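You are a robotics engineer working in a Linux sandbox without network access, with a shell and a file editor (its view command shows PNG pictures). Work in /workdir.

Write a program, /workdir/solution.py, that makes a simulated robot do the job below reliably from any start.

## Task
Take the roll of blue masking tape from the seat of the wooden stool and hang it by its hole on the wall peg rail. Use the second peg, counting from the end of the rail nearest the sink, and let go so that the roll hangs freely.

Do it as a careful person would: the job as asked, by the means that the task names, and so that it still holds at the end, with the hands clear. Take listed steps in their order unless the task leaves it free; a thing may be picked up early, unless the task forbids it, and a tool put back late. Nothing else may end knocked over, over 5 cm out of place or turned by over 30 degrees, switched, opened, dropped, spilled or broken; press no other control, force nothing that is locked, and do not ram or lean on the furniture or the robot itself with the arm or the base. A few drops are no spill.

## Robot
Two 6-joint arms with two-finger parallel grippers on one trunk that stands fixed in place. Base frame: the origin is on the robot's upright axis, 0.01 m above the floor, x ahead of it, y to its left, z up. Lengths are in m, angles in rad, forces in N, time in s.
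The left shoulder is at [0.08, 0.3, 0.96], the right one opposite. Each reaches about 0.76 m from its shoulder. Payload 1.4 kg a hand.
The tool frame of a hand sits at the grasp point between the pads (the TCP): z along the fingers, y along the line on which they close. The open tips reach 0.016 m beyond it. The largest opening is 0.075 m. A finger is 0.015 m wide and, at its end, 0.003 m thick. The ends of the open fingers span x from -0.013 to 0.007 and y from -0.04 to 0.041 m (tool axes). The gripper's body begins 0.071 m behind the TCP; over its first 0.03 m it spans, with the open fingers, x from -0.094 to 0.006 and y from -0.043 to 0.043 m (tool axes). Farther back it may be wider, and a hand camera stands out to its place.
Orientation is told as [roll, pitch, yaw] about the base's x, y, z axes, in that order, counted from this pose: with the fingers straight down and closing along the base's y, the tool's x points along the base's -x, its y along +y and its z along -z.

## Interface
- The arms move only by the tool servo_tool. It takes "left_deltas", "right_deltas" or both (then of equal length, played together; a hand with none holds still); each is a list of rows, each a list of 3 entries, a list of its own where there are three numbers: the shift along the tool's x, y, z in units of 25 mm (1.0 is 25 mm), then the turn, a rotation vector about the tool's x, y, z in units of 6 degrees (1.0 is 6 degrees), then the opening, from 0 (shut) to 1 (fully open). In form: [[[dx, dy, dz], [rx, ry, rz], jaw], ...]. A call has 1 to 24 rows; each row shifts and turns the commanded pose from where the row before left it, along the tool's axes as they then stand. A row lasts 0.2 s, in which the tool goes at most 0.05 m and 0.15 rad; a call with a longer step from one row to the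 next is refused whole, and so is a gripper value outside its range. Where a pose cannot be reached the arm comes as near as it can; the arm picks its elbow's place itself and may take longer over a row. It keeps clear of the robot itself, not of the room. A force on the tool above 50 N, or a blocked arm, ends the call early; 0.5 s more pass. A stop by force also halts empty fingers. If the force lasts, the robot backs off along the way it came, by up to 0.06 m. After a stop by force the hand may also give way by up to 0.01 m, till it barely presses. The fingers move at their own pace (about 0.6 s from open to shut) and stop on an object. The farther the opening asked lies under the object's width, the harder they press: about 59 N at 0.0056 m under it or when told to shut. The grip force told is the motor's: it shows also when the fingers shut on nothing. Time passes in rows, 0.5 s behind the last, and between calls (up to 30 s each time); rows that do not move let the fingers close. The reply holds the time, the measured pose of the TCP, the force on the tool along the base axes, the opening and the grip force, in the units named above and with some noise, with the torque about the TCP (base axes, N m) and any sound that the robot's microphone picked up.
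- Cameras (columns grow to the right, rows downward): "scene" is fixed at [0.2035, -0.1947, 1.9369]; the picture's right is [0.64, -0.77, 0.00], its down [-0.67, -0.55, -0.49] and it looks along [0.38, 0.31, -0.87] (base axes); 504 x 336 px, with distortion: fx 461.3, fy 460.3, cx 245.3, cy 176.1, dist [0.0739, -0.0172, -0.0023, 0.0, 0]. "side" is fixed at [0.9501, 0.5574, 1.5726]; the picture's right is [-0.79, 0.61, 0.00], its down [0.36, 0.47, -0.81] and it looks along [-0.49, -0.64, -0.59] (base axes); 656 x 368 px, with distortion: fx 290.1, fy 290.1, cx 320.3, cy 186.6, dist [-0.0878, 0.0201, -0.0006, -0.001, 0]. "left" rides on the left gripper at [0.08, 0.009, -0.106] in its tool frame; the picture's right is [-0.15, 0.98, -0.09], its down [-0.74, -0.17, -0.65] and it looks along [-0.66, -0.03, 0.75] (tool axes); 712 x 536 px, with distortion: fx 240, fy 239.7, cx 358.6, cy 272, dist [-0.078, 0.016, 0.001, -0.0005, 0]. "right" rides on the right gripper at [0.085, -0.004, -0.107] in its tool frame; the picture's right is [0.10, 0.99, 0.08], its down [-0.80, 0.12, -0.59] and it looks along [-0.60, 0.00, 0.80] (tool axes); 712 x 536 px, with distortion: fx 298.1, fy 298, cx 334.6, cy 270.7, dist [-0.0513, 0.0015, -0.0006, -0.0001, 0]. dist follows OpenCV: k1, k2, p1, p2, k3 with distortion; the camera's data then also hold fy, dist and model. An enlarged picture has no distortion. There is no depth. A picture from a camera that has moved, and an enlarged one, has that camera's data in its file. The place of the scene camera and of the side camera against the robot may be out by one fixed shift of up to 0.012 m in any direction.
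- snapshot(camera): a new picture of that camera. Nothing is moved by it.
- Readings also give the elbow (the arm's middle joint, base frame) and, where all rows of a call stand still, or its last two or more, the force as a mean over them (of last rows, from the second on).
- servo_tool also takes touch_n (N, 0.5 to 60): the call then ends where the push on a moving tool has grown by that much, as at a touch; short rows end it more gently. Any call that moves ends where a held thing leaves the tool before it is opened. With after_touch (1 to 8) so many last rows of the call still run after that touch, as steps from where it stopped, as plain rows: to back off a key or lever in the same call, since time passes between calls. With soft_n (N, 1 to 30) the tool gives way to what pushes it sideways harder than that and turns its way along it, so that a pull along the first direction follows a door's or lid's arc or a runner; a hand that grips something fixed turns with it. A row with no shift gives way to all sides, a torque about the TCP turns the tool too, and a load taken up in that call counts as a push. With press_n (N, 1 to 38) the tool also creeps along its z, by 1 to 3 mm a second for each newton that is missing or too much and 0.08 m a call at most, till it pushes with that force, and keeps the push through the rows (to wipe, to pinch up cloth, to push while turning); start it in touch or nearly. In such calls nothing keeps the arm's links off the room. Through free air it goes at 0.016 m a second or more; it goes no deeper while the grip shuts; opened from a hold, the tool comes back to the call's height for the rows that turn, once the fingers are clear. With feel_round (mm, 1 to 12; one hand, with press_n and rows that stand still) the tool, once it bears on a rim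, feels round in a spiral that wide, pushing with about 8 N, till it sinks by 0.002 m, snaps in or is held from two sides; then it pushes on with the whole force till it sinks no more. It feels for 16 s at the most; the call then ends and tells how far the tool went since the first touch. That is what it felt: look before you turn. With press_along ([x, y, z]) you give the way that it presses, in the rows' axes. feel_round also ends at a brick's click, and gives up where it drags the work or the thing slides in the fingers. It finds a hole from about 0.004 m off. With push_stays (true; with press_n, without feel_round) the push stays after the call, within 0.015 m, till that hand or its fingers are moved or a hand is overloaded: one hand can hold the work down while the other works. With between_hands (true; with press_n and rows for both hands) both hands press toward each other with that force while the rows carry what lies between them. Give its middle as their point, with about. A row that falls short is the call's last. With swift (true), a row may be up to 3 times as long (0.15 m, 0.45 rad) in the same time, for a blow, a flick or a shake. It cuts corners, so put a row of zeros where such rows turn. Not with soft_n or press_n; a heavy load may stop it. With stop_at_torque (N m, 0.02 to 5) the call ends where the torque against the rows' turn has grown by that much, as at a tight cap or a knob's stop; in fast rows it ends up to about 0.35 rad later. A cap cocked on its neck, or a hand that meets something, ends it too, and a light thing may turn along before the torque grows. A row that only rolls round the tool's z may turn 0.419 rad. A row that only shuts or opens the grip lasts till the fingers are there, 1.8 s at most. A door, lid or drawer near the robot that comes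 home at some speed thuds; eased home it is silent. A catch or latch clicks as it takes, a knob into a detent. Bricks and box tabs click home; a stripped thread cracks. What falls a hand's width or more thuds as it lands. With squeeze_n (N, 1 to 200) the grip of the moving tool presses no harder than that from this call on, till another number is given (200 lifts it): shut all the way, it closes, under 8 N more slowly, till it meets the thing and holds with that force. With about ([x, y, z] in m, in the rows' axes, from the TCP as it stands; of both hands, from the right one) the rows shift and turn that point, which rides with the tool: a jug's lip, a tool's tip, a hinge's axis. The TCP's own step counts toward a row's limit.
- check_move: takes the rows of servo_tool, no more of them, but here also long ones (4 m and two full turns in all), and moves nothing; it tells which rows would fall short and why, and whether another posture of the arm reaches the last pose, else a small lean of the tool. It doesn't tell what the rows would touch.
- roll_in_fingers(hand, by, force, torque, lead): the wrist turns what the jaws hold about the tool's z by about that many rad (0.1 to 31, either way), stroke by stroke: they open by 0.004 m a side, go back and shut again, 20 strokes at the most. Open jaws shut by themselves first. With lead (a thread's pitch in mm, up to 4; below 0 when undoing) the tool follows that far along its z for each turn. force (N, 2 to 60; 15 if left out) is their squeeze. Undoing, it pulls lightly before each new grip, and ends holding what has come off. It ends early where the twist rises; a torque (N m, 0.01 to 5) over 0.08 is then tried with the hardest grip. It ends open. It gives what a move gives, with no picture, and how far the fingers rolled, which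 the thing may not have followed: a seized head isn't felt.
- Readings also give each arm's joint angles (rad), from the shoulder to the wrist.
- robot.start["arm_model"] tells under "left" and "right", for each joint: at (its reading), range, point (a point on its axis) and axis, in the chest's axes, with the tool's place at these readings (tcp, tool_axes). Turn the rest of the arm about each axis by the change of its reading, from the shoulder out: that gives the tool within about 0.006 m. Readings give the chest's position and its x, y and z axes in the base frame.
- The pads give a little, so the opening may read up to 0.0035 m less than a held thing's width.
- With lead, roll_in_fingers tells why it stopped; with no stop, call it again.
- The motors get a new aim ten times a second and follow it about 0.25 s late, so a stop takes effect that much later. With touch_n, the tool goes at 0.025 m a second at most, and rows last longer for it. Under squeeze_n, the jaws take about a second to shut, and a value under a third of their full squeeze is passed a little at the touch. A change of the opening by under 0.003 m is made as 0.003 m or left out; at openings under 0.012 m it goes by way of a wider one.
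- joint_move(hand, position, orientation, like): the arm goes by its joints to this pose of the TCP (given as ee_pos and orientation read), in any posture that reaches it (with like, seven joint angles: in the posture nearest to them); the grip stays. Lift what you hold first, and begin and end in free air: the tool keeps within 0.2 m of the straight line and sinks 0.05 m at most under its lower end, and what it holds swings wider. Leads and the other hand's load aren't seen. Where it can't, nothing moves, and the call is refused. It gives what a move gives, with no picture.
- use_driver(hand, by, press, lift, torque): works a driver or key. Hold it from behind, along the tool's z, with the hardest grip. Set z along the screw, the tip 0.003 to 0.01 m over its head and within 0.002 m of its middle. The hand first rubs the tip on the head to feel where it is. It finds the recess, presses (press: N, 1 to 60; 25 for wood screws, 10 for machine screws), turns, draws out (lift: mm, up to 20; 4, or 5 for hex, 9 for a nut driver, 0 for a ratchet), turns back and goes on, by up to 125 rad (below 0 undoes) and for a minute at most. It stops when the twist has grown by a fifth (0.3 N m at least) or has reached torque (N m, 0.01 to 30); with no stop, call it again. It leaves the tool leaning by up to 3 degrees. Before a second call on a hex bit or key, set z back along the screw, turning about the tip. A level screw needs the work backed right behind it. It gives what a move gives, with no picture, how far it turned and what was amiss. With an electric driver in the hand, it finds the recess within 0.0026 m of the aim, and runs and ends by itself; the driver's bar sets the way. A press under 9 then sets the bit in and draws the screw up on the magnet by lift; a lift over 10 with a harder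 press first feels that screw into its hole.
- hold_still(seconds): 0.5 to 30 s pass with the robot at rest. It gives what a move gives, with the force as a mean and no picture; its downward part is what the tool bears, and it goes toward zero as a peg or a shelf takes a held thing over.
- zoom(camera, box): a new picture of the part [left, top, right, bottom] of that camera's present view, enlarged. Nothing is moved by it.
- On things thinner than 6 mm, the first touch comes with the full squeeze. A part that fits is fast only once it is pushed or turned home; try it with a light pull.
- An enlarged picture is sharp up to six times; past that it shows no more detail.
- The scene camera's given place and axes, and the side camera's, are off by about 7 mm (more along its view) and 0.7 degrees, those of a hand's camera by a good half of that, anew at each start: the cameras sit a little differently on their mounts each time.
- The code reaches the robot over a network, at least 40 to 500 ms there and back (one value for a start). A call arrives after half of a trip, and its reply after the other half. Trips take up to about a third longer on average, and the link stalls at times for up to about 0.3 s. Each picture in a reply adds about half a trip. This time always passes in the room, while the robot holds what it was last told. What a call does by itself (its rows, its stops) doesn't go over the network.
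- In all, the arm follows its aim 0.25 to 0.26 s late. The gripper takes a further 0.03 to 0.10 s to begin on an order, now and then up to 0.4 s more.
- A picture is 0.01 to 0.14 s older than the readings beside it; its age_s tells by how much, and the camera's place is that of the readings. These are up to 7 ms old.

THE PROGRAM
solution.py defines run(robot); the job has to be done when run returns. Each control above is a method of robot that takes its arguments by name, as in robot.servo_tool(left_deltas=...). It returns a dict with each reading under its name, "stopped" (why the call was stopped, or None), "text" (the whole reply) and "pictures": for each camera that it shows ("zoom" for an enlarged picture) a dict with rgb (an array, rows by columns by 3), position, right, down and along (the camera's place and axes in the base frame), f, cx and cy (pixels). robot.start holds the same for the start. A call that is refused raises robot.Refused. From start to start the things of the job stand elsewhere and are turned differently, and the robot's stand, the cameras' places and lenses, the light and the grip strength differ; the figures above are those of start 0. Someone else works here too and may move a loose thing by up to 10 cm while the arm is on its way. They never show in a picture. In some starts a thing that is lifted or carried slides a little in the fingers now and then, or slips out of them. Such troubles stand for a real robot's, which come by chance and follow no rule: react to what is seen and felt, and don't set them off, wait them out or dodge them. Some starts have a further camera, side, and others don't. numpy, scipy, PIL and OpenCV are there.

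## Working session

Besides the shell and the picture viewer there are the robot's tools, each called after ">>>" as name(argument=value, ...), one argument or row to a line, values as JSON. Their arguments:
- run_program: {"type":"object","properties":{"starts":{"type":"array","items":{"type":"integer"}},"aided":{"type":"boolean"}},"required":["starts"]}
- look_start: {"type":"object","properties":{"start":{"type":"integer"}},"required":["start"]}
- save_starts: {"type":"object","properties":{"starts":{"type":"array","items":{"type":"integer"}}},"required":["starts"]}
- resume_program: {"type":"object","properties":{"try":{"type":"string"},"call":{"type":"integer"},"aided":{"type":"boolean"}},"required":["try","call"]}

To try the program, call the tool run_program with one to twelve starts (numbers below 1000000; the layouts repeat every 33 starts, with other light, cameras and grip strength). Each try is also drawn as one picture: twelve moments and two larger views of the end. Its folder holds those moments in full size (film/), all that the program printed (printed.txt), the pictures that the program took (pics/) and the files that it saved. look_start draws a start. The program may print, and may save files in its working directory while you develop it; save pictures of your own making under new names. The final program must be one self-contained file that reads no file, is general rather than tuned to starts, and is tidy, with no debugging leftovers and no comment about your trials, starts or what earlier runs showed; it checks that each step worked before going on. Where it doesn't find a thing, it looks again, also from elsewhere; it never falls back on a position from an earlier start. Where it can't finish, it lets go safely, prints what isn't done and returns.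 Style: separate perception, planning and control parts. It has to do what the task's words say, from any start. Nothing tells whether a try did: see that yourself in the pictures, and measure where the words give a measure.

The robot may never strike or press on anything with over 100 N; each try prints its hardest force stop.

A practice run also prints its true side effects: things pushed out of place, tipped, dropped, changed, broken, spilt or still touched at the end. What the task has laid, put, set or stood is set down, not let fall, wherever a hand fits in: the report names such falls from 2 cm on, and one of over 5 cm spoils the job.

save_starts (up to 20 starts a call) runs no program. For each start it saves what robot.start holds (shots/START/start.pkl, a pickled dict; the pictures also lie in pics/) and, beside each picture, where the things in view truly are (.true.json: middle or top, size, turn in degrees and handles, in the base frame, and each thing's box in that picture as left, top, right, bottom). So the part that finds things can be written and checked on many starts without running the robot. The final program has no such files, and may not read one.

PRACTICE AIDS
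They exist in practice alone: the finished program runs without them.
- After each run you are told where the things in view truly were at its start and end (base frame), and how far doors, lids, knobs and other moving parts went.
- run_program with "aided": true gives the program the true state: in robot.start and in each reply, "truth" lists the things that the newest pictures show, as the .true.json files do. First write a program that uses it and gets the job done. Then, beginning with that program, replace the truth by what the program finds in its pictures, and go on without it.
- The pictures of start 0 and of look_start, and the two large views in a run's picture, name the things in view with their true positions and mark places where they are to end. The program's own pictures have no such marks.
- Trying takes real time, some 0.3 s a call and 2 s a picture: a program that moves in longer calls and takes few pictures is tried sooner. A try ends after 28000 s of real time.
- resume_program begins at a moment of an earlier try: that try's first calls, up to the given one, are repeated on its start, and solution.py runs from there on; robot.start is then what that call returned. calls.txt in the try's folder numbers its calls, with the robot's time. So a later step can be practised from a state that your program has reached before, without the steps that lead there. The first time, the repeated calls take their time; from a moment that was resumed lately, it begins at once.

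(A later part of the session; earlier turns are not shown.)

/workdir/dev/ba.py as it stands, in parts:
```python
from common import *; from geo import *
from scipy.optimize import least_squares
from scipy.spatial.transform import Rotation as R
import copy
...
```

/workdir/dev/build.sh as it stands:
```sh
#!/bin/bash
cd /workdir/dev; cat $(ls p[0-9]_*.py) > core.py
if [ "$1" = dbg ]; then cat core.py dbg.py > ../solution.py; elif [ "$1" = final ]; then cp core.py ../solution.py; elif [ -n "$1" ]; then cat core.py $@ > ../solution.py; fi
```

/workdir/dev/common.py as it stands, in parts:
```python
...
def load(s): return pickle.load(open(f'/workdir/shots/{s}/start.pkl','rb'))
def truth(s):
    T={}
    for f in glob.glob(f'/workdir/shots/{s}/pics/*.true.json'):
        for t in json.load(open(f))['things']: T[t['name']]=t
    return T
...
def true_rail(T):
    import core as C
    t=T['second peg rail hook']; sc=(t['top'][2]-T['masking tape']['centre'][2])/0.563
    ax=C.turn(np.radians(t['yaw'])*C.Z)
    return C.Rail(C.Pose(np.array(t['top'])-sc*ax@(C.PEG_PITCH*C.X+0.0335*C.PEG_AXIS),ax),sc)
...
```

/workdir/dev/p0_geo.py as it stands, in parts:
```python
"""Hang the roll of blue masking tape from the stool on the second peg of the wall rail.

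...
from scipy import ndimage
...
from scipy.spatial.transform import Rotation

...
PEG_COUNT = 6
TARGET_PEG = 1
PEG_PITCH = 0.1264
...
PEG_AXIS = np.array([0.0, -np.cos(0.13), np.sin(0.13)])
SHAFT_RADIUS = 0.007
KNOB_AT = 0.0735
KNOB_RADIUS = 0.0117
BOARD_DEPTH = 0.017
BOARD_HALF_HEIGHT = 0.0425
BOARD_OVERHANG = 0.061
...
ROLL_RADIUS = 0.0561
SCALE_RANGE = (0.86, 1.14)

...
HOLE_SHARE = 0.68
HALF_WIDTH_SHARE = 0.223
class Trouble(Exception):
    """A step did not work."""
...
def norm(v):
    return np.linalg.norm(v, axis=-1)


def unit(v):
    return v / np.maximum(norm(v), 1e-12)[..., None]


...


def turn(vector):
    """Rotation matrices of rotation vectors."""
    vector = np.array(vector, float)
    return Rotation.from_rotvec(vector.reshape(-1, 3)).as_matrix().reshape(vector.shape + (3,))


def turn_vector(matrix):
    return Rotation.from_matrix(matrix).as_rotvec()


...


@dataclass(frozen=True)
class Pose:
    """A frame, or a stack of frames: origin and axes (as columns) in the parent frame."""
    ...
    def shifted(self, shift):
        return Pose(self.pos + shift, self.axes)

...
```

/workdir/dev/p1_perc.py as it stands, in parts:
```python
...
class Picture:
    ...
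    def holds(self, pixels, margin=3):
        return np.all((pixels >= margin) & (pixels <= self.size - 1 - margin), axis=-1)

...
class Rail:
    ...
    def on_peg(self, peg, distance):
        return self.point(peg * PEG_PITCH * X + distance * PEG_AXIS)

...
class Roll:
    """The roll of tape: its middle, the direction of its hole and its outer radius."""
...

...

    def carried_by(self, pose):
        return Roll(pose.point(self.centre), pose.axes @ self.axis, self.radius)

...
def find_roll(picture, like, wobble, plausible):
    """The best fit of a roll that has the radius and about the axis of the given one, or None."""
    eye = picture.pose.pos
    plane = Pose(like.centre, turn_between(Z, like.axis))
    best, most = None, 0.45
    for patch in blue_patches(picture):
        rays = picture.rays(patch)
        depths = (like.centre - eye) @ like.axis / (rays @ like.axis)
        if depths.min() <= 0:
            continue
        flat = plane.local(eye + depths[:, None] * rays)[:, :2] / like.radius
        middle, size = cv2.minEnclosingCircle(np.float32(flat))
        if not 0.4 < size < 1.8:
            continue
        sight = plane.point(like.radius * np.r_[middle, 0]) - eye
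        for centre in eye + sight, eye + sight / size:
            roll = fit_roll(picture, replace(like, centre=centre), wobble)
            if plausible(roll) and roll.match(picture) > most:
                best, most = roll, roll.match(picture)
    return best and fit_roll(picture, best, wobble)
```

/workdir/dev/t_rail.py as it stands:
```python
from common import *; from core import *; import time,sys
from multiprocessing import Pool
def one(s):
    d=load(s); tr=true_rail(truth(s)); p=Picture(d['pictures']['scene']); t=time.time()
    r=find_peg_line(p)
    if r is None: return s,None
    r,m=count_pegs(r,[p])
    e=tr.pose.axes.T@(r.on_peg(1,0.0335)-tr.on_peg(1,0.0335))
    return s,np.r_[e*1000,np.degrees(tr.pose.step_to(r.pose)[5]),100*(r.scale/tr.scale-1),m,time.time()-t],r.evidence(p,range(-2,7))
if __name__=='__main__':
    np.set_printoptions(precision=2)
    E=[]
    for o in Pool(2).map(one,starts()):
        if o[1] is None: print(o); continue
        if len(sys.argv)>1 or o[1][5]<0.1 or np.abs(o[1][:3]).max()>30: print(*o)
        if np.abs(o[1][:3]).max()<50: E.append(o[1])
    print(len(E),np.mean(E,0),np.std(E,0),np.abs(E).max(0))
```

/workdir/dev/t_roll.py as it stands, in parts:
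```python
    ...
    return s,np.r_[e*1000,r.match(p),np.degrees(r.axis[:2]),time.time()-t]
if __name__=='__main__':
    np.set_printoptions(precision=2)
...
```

```bash
cd /workdir/dev
cat > p3_plan.py <<'E'
# ----------------------------------------------------------------------------------------------
# Planning
# ----------------------------------------------------------------------------------------------

FULL_OPENING = 0.075
GRASP_OPENING = 0.062
RELEASE_OPENING = 0.05
PINCH = np.array([-0.003, 0.0, 0.006])  # middle of the part of the pads that holds the roll
TIP_GAP = 0.004                         # fingertips above the seat at the grasp
HANG_AT = 0.034                         # the roll's middle, along the peg from the board
FACE_DOWN = np.diag([-1.0, 1.0, -1.0])
FACE_WALL = np.array([-Z, -X, Y]).T


def angle_about(axis, a, b):
    """The turn about the axis that brings direction a nearest to direction b."""
    return np.arctan2(np.cross(a, b) @ axis, np.sum(a * b, -1) - (a @ axis) * (b @ axis))


def spun(axis, angle, v):
    """Vectors turned about one axis by as many angles."""
    angle, along = angle[..., None], np.multiply.outer(v @ axis, axis)
    return along + np.cos(angle) * (v - along) + np.sin(angle) * np.cross(axis, v)


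def shortfall(value, least, ample):
    """A cost that is 0 where the value is ample, rises to 1 at the least and is infinite below."""
    return np.where(value > least, np.clip((ample - value) / (ample - least), 0, 1) ** 2, np.inf)


def hand_balls(opening, roll=None):
    """Balls (x, y, z, radius) in tool axes that cover the hand and the roll that it holds."""
    balls = [[x, y, -0.087, 0.02] for x in (-0.078, -0.044, -0.01) for y in (-0.028, 0.028)]
    balls += [[-0.044, 0, -0.125, 0.036], [0.085, 0, -0.11, 0.025], [0.04, 0, -0.115, 0.012]]
    for side in -1, 1:
        for heel in -0.03, -0.06:
            balls += list(np.linspace([-0.004, side * (opening / 2 + 0.003), 0.006, 0.006],
                                      [heel, side * (opening / 2 + 0.02), -0.055, 0.021], 4))
    if roll:
        balls += [[*point, 1.2 * roll.half_width] for point in roll.ring(0.83, 10)]
    return np.array(balls)


class Arm:
    """Kinematics of one arm; all methods take and give stacks."""

    def __init__(self, start, side):
        model = start["arm_model"][side]
        chest = Pose(np.array(start["chest position"]), np.array(start["chest axes"]).T)
        self.real_joints = norm(np.array(model["axis"])) > 0.5
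        self.at = np.array(model["at"])[self.real_joints]
        self.low, self.high = np.array(model["range"])[self.real_joints].T
        self.low[2] = max(self.low[2], 0.3)  # a straight elbow leaves nothing for corrections
        self.points = chest.point(np.array(model["point"])[self.real_joints])
        self.axes = unit(np.array(model["axis"])[self.real_joints] @ chest.axes.T)
        self.tool = chest @ Pose(np.array(model["tcp"]),
                                 turn(turn_vector(np.transpose(model["tool_axes"]))))
        self.wrist = self.points[5] + (self.points[4] - self.points[5]) @ self.axes[5] * self.axes[5]

    def forward(self, joints):
        """The tool's poses, and a point on each joint's axis."""
        moved, points = Pose(np.zeros((len(joints), 3)), np.eye(3)), []
        for point, axis, angle in zip(self.points, self.axes, (joints - self.at).T):
            points.append(moved.point(point))
            axes = moved.axes @ turn(angle[:, None] * axis)
            moved = Pose(points[-1] - axes @ point, axes)
        return moved @ self.tool, points

    def inverse(self, poses):
        """Joint angles for the tool's poses, elbow up; slack() tells whether they exist."""
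        base, shoulder, elbow, forearm_end = self.points[:4]
        swing_axis, pitch_axis, _, _, yaw_axis, roll_axis = self.axes
        motion = poses @ self.tool.inverse()
        wrist = motion.point(self.wrist) - base
        swing = angle_about(swing_axis, self.wrist - base, wrist)
        wrist, pointing, sideways = (spun(swing_axis, -swing, v) for v in
                                     (wrist, motion.axes @ roll_axis, motion.axes @ yaw_axis))
        pitch = angle_about(pitch_axis, roll_axis, pointing)
        span = base + wrist + spun(pitch_axis, pitch, forearm_end - self.wrist) - shoulder
        upper, fore = elbow - shoulder, forearm_end - elbow
        cosine = (norm(span) ** 2 - upper @ upper - fore @ fore) / (2 * norm(upper) * norm(fore))
        bend = np.arccos(np.clip(cosine, -1, 1)) - angle_about(pitch_axis, upper, fore)
        lift = angle_about(pitch_axis, upper + spun(pitch_axis, bend, fore), span)
        yaw = angle_about(yaw_axis, roll_axis, spun(pitch_axis, -pitch, pointing))
        sideways = spun(yaw_axis, -yaw, spun(pitch_axis, -pitch, sideways))
        joints = self.at + np.stack([swing, lift, bend, pitch - lift - bend, yaw,
                                     angle_about(roll_axis, yaw_axis, sideways)], -1)
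        middle = (self.low + self.high) / 2
        return (joints - middle + np.pi) % (2 * np.pi) - np.pi + middle

    def slack(self, joints):
        """How far the nearest joint is from its end."""
        return np.minimum(joints - self.low, self.high - joints).min(axis=-1)

    def balls(self, joints, hand):
        """Middles and radii of balls that cover the arm with the given hand."""
        tool, (_, shoulder, elbow, forearm_end, motor, _) = self.forward(joints)
        wrist = tool.point(self.tool.local(self.wrist))
        links = [*np.linspace(shoulder, elbow, 5)[1:], *np.linspace(elbow, forearm_end, 5)[1:],
                 wrist, wrist + 1.5 * (motor - wrist)]
        middles = np.hstack([np.stack(links, 1), tool[:, None].point(hand[:, :3])])
        return middles, np.r_[np.full(len(links), 0.048), hand[:, 3]]


def box_distance(points, low, high):
    outside = np.maximum(np.array(low) - points, points - np.array(high))
    return norm(np.maximum(outside, 0)) + np.minimum(outside.max(axis=-1), 0)


@dataclass(frozen=True)
class Room:
    """What an arm keeps clear of. The ground past the rail's sink end is left alone."""
    rail: Rail
    seat: np.ndarray
    other_arm: tuple = None

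    def board_distance(self, points):
        local = self.rail.pose.local(points) / self.rail.scale
        board = box_distance(local, [-BOARD_OVERHANG, 0, -BOARD_HALF_HEIGHT],
                             [PEG_COUNT * PEG_PITCH, 1, BOARD_HALF_HEIGHT])
        return self.rail.scale * np.minimum(board, BOARD_DEPTH - local[..., 1])

    def clearance(self, middles, radii):
        """The least distance between each set of balls and anything else."""
        local = self.rail.pose.local(middles) / self.rail.scale
        peg = np.clip(np.round(local[..., :1] / PEG_PITCH), 0, PEG_COUNT - 1)
        from_root = local - peg * PEG_PITCH * X
        from_peg = from_root - np.clip(from_root @ PEG_AXIS, 0, KNOB_AT)[..., None] * PEG_AXIS
        from_seat = middles - self.seat
        distances = [
            self.board_distance(middles),
            self.rail.scale * (norm(from_peg) - KNOB_RADIUS),
            self.rail.scale * box_distance(local, [-9, -0.75, -9], [-0.3, 9, 9]),
            np.maximum(norm(from_seat[..., :2]) - 1.2 * SEAT_RADIUS, from_seat[..., 2]),
            box_distance(middles, [-0.15, -0.42, 0], [0.14, 0.42, 0.9]),  # trunk
            box_distance(middles, [-0.2, -0.12, 0], [0.06, 0.12, 1.7]),   # mast and head
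        ]
        if self.other_arm:
            others, sizes = self.other_arm
            distances.append((cdist(middles.reshape(-1, 3), others[0]) - sizes)
                             .min(axis=1).reshape(middles.shape[:-1]) - 0.02)
        return (np.min(distances, axis=0) - radii).min(axis=-1)


def plan_path(arm, room, hand, start, goal):
    """Joint angles along a short and clear way from start to goal."""
    def along(corners):
        legs = [np.linspace(a, b, int(np.abs(b - a).max() / 0.04) + 2)[1:]
                for a, b in zip(corners, corners[1:])]
        return np.vstack([start, *legs])

    def spare_room(path):
        clear = room.clearance(*arm.balls(path, hand))
        wanted = np.minimum(clear[0] + 0.04 * norm(path - start), clear[-1] + 0.04 * norm(path - goal))
        return (clear - np.minimum(wanted - 0.003, 0.055)).min()

    chance = np.random.default_rng(0)
    thirds = np.linspace(start, goal, 4)[1:3]
    noise = chance.normal(size=(600, 1, 6)) + 0.6 * chance.normal(size=(600, 2, 6))
    detours = np.clip(thirds + np.linspace(0, 0.7, 600)[:, None, None] * noise,
                      np.minimum(arm.low + 0.15, thirds), np.maximum(arm.high - 0.15, thirds))
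    best, most = None, -0.025
    for corners in sorted(([start, *via, goal] for via in detours),
                          key=lambda corners: norm(np.diff(corners, axis=0)).sum()):
        path = along(corners)
        spare = spare_room(path)
        if spare >= 0:
            return path
        if spare > most:
            best, most = path, spare
    if best is None:
        raise Trouble("the arm has no clear way")
    return best


@dataclass(frozen=True)
class Grip:
    """How a hand holds the roll: the roll's frame in tool axes, with z away from the hand."""
    frame: Pose
    radius: float

    @classmethod
    def pinching(cls, radius, side, lean):
        """The wall between the pads, the hole to that side of them, the fingers leaning so far."""
        tips = 0.01 * np.cos(lean) + 0.008 * abs(np.sin(lean))
        pinch = [0, -side * radius * (1 + HOLE_SHARE) / 2, HALF_WIDTH_SHARE * radius - TIP_GAP - tips]
        axes = turn(-lean * Y)
        return cls(Pose(PINCH - axes @ pinch, axes), radius)

    @property
    def roll(self):
        return Roll(self.frame.pos, self.frame.axes[:, 2], self.radius)

    def holding(self, roll):
        """This grip, corrected to where the roll is seen in tool axes."""
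        axes = turn_between(self.frame.axes[:, 2], roll.axis) @ self.frame.axes
        return Grip(Pose(roll.centre, axes), roll.radius)

    def tool_at(self, centres, axes):
        return Pose(centres, axes) @ self.frame.inverse()


def grasp_options(arm, room, grip, roll, headings=None):
    """Tool poses that hold the lying roll with this grip, all round it, and their costs."""
    if headings is None:
        headings = np.radians(np.arange(0, 360, 6))
    axes = turn_between(-Z, roll.axis) @ turn(headings[:, None] * Z) @ FACE_DOWN
    poses = grip.tool_at(roll.centre, axes)
    down, above = arm.inverse(poses), arm.inverse(poses.shifted(0.08 * Z))
    middles, radii = arm.balls(down, hand_balls(GRASP_OPENING))
    clear = room.clearance(middles[:, radii > 0.015], radii[radii > 0.015])
    slack = np.minimum(arm.slack(down), arm.slack(above))
    return poses, 3 * shortfall(slack, 0.03, 0.5) + 2 * shortfall(clear, 0.004, 0.025)


def hanging_route(rail, grip, axes):
    """Tool poses with the hole before the knob, round the knob, round the shaft and on it."""
    into = axes[..., 2]
    up = unit(rail.pose.axes[:, 2] - (into @ rail.pose.axes[:, 2])[..., None] * into)
    to_fingers = 0.006 * axes @ unit(grip.frame.local(PINCH) * [1, 1, 0])
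    knob, shaft = rail.on_peg(TARGET_PEG, KNOB_AT), rail.on_peg(TARGET_PEG, HANG_AT)
    slant = np.abs(up @ rail.pose.axes @ PEG_AXIS)[..., None]
    play = HOLE_SHARE * grip.radius - SHAFT_RADIUS * rail.scale - slant * grip.roll.half_width
    centres = knob + to_fingers - 0.05 * into, knob + to_fingers, shaft + to_fingers, shaft - play * up
    return [grip.tool_at(centre, axes) for centre in centres]


def hanging_options(arm, room, grip):
    """Ways to turn the held roll in front of the peg (as its axes), and their costs."""
    rail = room.rail
    tilts = np.radians([(pitch, 0, yaw) for pitch in range(-7, 15, 7) for yaw in range(-21, 22, 7)])
    clock = turn(np.radians(np.arange(0, 360, 8))[:, None] * Z)
    axes = (rail.pose.axes @ turn(tilts)[:, None] @ FACE_WALL @ clock).reshape(-1, 3, 3)
    slack = np.min([arm.slack(arm.inverse(poses)) for poses in hanging_route(rail, grip, axes)], 0)
    axes, slack = axes[slack > 0], slack[slack > 0]
    if not len(axes):
        return np.eye(3)[None], np.array([np.inf])
    _, _, over, rest = hanging_route(rail, grip, axes)
    wall = (1 - HOLE_SHARE) * grip.radius
    hand_clear = np.minimum(
        room.clearance(*arm.balls(arm.inverse(over), hand_balls(wall))),
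        room.clearance(*arm.balls(arm.inverse(rest), hand_balls(RELEASE_OPENING))))
    rim = grip.roll.ring(1.0, 16) + grip.roll.half_width * grip.roll.axis
    roll_clear = np.min([room.board_distance(poses[:, None].point(rim)) for poses in (over, rest)], (0, 2))
    askew = 1 + axes[..., 2] @ rail.pose.axes @ PEG_AXIS
    fingers_high = 1 + unit(rest.point(PINCH) - rest.point(grip.frame.pos))[:, 2]
    return axes, (3 * shortfall(slack, 0, 0.4) + 2 * shortfall(hand_clear, 0.002, 0.02)
                  + 2 * shortfall(roll_clear, 0, 0.018) + 15 * askew + fingers_high)


def rate_grips(arm, room, radius):
    """The grips with which this arm can hang the roll, each with its cost."""
    rated = []
    for side, lean in itertools.product((1, -1), np.radians(np.arange(-24, 41, 8))):
        grip = Grip.pinching(radius, side, lean)
        cost = hanging_options(arm, room, grip)[1].min() + 3 * lean ** 2
        if np.isfinite(cost):
            rated.append((grip, cost))
    return rated


E
python3 - <<'E'
s=open('p0_geo.py').read()
s=s.replace("from scipy.optimize import least_squares\n","from scipy.spatial.distance import cdist\n")
s=s.replace("ROLL_RADIUS = 0.0561\n","SEAT_RADIUS = 0.163\nROLL_RADIUS = 0.0561\n")
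s=s.replace('''@dataclass(frozen=True)
class Pose''','''def turn_between(a, b):
    """The least turn that takes direction a to direction b."""
    normal = np.cross(a, b)
    axis = unit(normal) if norm(normal) > 1e-9 else unit(np.cross(a, [1, 2, 3]))
    return turn(np.arctan2(norm(normal), a @ b) * axis)


@dataclass(frozen=True)
class Pose''')
open('p0_geo.py','w').write(s)
s=open('p1_perc.py').read()
s=s.replace("Rotation.align_vectors([like.axis], [Z])[0].as_matrix()","turn_between(Z, like.axis)")
s=s.replace('''    def carried_by(self''','''    def ring(self, share, count):
        """Points round the roll's middle, at that share of its radius."""
        return self.centre + share * self.radius * circle(count) @ turn_between(Z, self.axis).T

    def carried_by(self''')
open('p1_perc.py','w').write(s)
s=open('p0_geo.py').read()
s=s.replace('''def turn(vector)''','''def circle(count):
    angles = np.arange(count) * 2 * np.pi / count
    return np.c_[np.cos(angles), np.sin(angles), np.zeros(count)]


def turn(vector)''')
open('p0_geo.py','w').write(s)
E
./build.sh; cat > t_plan.py <<'E'
from common import *; from core import *; import time,sys
from multiprocessing import Pool
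def one(s):
    d=load(s); T=truth(s); tr=true_rail(T); roll=Roll(np.array(T['masking tape']['centre']),-Z,ROLL_RADIUS*tr.scale)
    seat=tr.point([0.057,-0.233,0]); seat[2]=roll.centre[2]-roll.half_width
    room=Room(tr,seat); out=f'{s} {tr.scale:.2f}'; t=time.time()
    spots=[seat+Z*roll.half_width+0.1*c for c in circle(12)]; sc=np.full(12,np.inf)
    for side in ['left','right']:
        arm=Arm(d,side)
        q=np.random.default_rng(0).uniform(arm.low,arm.high,(200,6)); q[:,1]=np.abs(q[:,1])*.5; q[:,2]=0.4+q[:,2]*.4; assert np.abs(arm.inverse(arm.forward(q)[0])-q).max()<0.05
        best=None
        for g,c in rate_grips(arm,room,roll.radius):
            P,k=grasp_options(arm,room,g,roll)
            sc=np.minimum(sc,[c+grasp_options(arm,room,g,replace(roll,centre=p))[1].min() for p in spots])
            if np.isfinite(k.min()) and (best is None or c+k.min()<best[0]): best=(c+k.min(),c,g,P[[k.argmin()]])
        if best:
            g=best[2]; A,k=hanging_options(arm,room,g); a=A[[k.argmin()]]; R=hanging_route(tr,g,a)
            out+=f" | {side} c={best[0]:.1f} h={best[1]:.1f} lean={-np.degrees(turn_vector(g.frame.axes)[1]):.0f} s={np.sign(g.frame.pos[1]):.0f} into={np.round(tr.pose.axes.T@a[0][:,2],2)[[0,2]]} y={R[0].axes[0,2,1]:.2f} q={np.round(arm.inverse(R[2])[0],1)} g={np.round(arm.inverse(best[3])[0],1)}"
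    return out+f' spots {np.isinf(sc).sum()} {(sc>4).sum()}'
if __name__=='__main__':
    for o in Pool(2).map(one,range(33)): print(o)
E
time OMP_NUM_THREADS=1 python3 t_plan.py
```

```text
0 0.95 | left c=0.4 h=0.4 lean=8 s=1 into=[0. 0.] y=0.99 q=[ 0.6  0.7  1.1 -0.2  1.6 -1.7] g=[ 0.3  1.1  1.3  0.8  1.7 -1.5] spots 0 0
1 1.05 | right c=2.2 h=0.7 lean=24 s=1 into=[0. 0.] y=0.99 q=[0.3 0.6 0.7 0.3 2.2 1.6] g=[0.5 1.2 0.8 1.  1.2 1.9] spots 4 5
2 1.02 | left c=0.3 h=0.3 lean=8 s=1 into=[0. 0.] y=0.99 q=[ 0.5  0.4  1.1  0.1  1.6 -1.7] g=[ 0.4  0.8  1.6  0.8  1.7 -1.6] spots 0 0
3 1.02 | left c=0.3 h=0.3 lean=8 s=1 into=[0. 0.] y=0.99 q=[ 0.6  0.5  0.9  0.1  1.6 -1.7] g=[0.2 0.8 1.5 0.8 1.4 1.5] | right c=1.7 h=0.7 lean=24 s=1 into=[0. 0.] y=0.99 q=[0.7 0.6 0.8 0.1 2.5 1.6] g=[0.8 1.2 0.9 0.9 1.2 1.8] spots 0 0
4 0.97 | left c=0.4 h=0.4 lean=8 s=1 into=[-0.  0.] y=0.99 q=[ 0.7  0.5  1.2 -0.1  1.6 -1.7] g=[ 0.6  0.7  1.8  0.6  1.7 -1.5] | right c=1.3 h=0.9 lean=24 s=1 into=[-0.  0.] y=0.97 q=[ 0.7  0.4  1.5 -0.5  2.6  1.6] g=[0.7 1.2 0.9 0.9 1.2 1.7] spots 0 0
5 0.93 | left c=0.5 h=0.5 lean=16 s=1 into=[-0.  0.] y=0.99 q=[ 0.6  0.9  0.8 -0.1  1.7 -1.7] g=[ 0.5  1.3  1.   0.9  1.9 -1.5] spots 2 4
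6 0.97 | left c=0.6 h=0.5 lean=16 s=-1 into=[0. 0.] y=-0.99 q=[0.4 0.9 0.7 0.  0.9 1.7] g=[0.1 1.2 1.  0.9 1.3 1.6] spots 0 0
7 1.07 | left c=0.4 h=0.3 lean=8 s=1 into=[0. 0.] y=0.99 q=[-0.1  0.4  0.9  0.3  1.6 -1.7] g=[-0.3  0.7  1.6  0.8  1.7 -1.6] spots 0 0
8 0.94 | left c=0.6 h=0.4 lean=16 s=1 into=[0. 0.] y=0.99 q=[ 0.6  0.5  1.4 -0.3  1.7 -1.7] g=[ 0.5  1.3  0.8  1.   1.8 -1.7] spots 0 0
9 0.96 | left c=0.4 h=0.4 lean=8 s=1 into=[-0.  0.] y=0.99 q=[ 0.7  0.7  1.  -0.1  1.5 -1.7] g=[ 0.5  1.   1.4  0.7  1.7 -1.5] | right c=4.5 h=1.1 lean=32 s=1 into=[-0.  0.] y=0.97 q=[ 0.5  0.3  1.8 -0.6  2.4  1.6] g=[0.6 1.5 0.6 0.8 1.1 2. ] spots 0 0
10 0.95 | left c=0.4 h=0.4 lean=8 s=-1 into=[-0.  0.] y=-0.99 q=[ 0.5  0.8  0.9 -0.1  1.1  1.7] g=[0.3 1.1 1.1 0.9 1.4 1.6] | right c=2.4 h=0.7 lean=24 s=1 into=[-0.  0.] y=0.97 q=[ 0.5  0.3  1.7 -0.6  2.5  1.7] g=[0.5 1.4 0.7 0.9 1.2 1.9] spots 0 0
11 0.93 | left c=0.5 h=0.5 lean=16 s=1 into=[-0.  0.] y=0.99 q=[ 0.6  0.5  1.4 -0.4  1.7 -1.7] g=[ 0.6  1.   1.5  0.6  1.8 -1.5] | right c=1.5 h=0.9 lean=24 s=1 into=[-0.  0.] y=0.97 q=[ 0.7  0.6  1.3 -0.6  2.6  1.6] g=[0.6 1.4 0.7 1.  1.2 1.8] spots 0 0
12 1.05 | right c=4.1 h=1.1 lean=32 s=1 into=[-0.  0.] y=0.99 q=[0.4 0.4 0.9 0.2 2.3 1.6] g=[0.6 1.3 0.7 1.  1.  1.9] spots 5 5
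13 0.96 | left c=0.4 h=0.4 lean=8 s=1 into=[0. 0.] y=0.99 q=[ 0.6  0.6  1.1 -0.1  1.4 -1.7] g=[ 0.5  0.8  1.8  0.6  1.7 -1.5] | right c=1.5 h=0.9 lean=24 s=1 into=[0. 0.] y=0.97 q=[ 0.6  0.7  1.1 -0.4  2.6  1.6] g=[0.7 1.4 0.7 1.  1.2 1.7] spots 0 0
14 0.92 | left c=0.5 h=0.5 lean=16 s=1 into=[0. 0.] y=0.99 q=[ 0.7  0.5  1.4 -0.4  1.8 -1.7] g=[ 0.6  1.   1.6  0.5  1.8 -1.5] | right c=1.9 h=0.8 lean=24 s=1 into=[0. 0.] y=0.97 q=[ 0.6  0.4  1.7 -0.7  2.6  1.6] g=[0.6 1.5 0.5 1.  1.2 1.8] spots 0 0
15 0.96 | left c=0.5 h=0.4 lean=16 s=1 into=[-0.  0.] y=0.99 q=[ 0.7  0.7  0.9 -0.1  1.7 -1.7] g=[ 0.4  1.2  1.   0.9  1.8 -1.6] spots 0 0
16 1.07 | right c=1.5 h=0.7 lean=24 s=1 into=[-0.  0.] y=0.99 q=[-0.   0.5  0.7  0.3  1.9  1.7] g=[0.2 1.  1.2 0.9 1.2 1.8] spots 0 1
17 1.04 | left c=2.1 h=2.1 lean=-24 s=1 into=[-0.12  0.12] y=0.82 q=[ 0.4  0.8  0.6 -0.2  1.1 -0.9] g=[0.2 1.  1.1 0.6 1.7 0.2] spots 0 2
18 0.94 | left c=0.5 h=0.4 lean=16 s=1 into=[-0.  0.] y=0.99 q=[ 0.7  0.7  1.1 -0.2  1.7 -1.7] g=[ 0.5  1.2  1.   0.9  1.8 -1.5] spots 0 0
19 0.95 | left c=0.4 h=0.4 lean=8 s=1 into=[0. 0.] y=0.99 q=[ 0.6  0.5  1.3 -0.2  1.7 -1.7] g=[ 0.6  0.9  1.6  0.7  1.7 -1.5] | right c=1.2 h=0.7 lean=24 s=1 into=[0. 0.] y=0.97 q=[ 0.6  0.5  1.4 -0.5  2.5  1.7] g=[0.6 1.4 0.8 1.  1.2 1.6] spots 0 0
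20 0.93 | left c=0.5 h=0.5 lean=16 s=1 into=[-0.  0.] y=0.99 q=[ 0.7  0.7  1.1 -0.3  1.8 -1.7] g=[ 0.8  1.1  1.4  0.7  1.8 -1.5] | right c=0.7 h=0.7 lean=16 s=1 into=[-0.12  0.  ] y=0.97 q=[ 0.6  0.4  1.6 -0.6  2.6  1.7] g=[0.5 1.2 1.2 0.8 1.3 1.5] spots 0 0
21 1.04 | left c=2.5 h=2.5 lean=-24 s=1 into=[0.   0.12] y=0.74 q=[ 0.5  0.8  0.5 -0.2  1.1 -0.7] g=[0.3 1.  1.  0.7 1.7 0.3] spots 0 1
22 1.07 | right c=3.5 h=3.4 lean=24 s=1 into=[-0.    0.12] y=0.86 q=[-0.3  0.9  0.4  0.   1.7  2. ] g=[-0.1  0.8  1.5  0.8  1.2  1.6] spots 0 5
23 1.07 | right c=2.4 h=1.1 lean=32 s=1 into=[0. 0.] y=0.99 q=[-0.2  0.4  0.8  0.3  1.6  1.7] g=[0.1 1.2 0.9 1.  1.  1.8] spots 0 0
24 1.08 | right c=0.9 h=0.7 lean=24 s=1 into=[0. 0.] y=0.99 q=[-0.2  0.3  1.   0.2  2.5  1.6] g=[-0.1  0.9  1.3  0.9  1.2  1.6] spots 1 3
25 1.03 spots 7 8
26 1.03 | right c=1.1 h=0.7 lean=24 s=1 into=[0. 0.] y=0.99 q=[0.4 0.5 0.8 0.1 2.4 1.6] g=[0.5 1.1 1.  1.  1.2 1.6] spots 5 6
27 1.06 | right c=1.2 h=0.7 lean=24 s=1 into=[0. 0.] y=0.97 q=[0.3 0.6 0.7 0.1 2.2 1.7] g=[0.3 1.  1.1 1.  1.2 1.7] spots 4 5
28 1.06 | left c=1.8 h=1.8 lean=-24 s=1 into=[0.   0.12] y=0.74 q=[ 0.5  0.7  0.6 -0.2  1.1 -0.7] g=[0.5 0.7 1.6 0.5 1.8 0.5] | right c=1.9 h=1.0 lean=24 s=1 into=[-0.12  0.  ] y=0.97 q=[0.6 0.7 0.6 0.2 2.4 1.7] g=[0.6 1.1 0.9 1.  1.2 1.8] spots 0 0
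29 0.94 | left c=0.5 h=0.4 lean=16 s=1 into=[0. 0.] y=0.99 q=[ 0.7  0.5  1.3 -0.3  1.7 -1.7] g=[ 0.5  1.2  1.1  0.9  1.8 -1.5] spots 0 0
30 0.92 | left c=0.5 h=0.5 lean=16 s=1 into=[0. 0.] y=0.99 q=[ 0.7  1.   0.7 -0.1  1.8 -1.7] g=[ 0.6  1.2  1.3  0.7  1.8 -1.5] | right c=3.8 h=1.1 lean=32 s=1 into=[0. 0.] y=0.97 q=[ 0.4  0.5  1.7 -0.7  2.3  1.7] g=[0.5 1.5 0.6 0.8 1.  2. ] spots 2 3
31 1.07 | right c=0.4 h=0.4 lean=8 s=1 into=[-0.  0.] y=1.00 q=[-1.5 -0.2  1.4  0.4  2.4  1.5] g=[-1.4  0.5  1.9  0.7  1.4  1.5] spots 0 0
32 1.06 | left c=0.6 h=0.6 lean=-0 s=1 into=[-0.    0.12] y=0.99 q=[ 0.6  0.6  0.7  0.1  1.2 -1.6] g=[ 0.3  0.6  1.8  0.7  1.6 -1.5] spots 0 0
real	0m24.558s
user	0m43.495s
sys	0m0.791s
```

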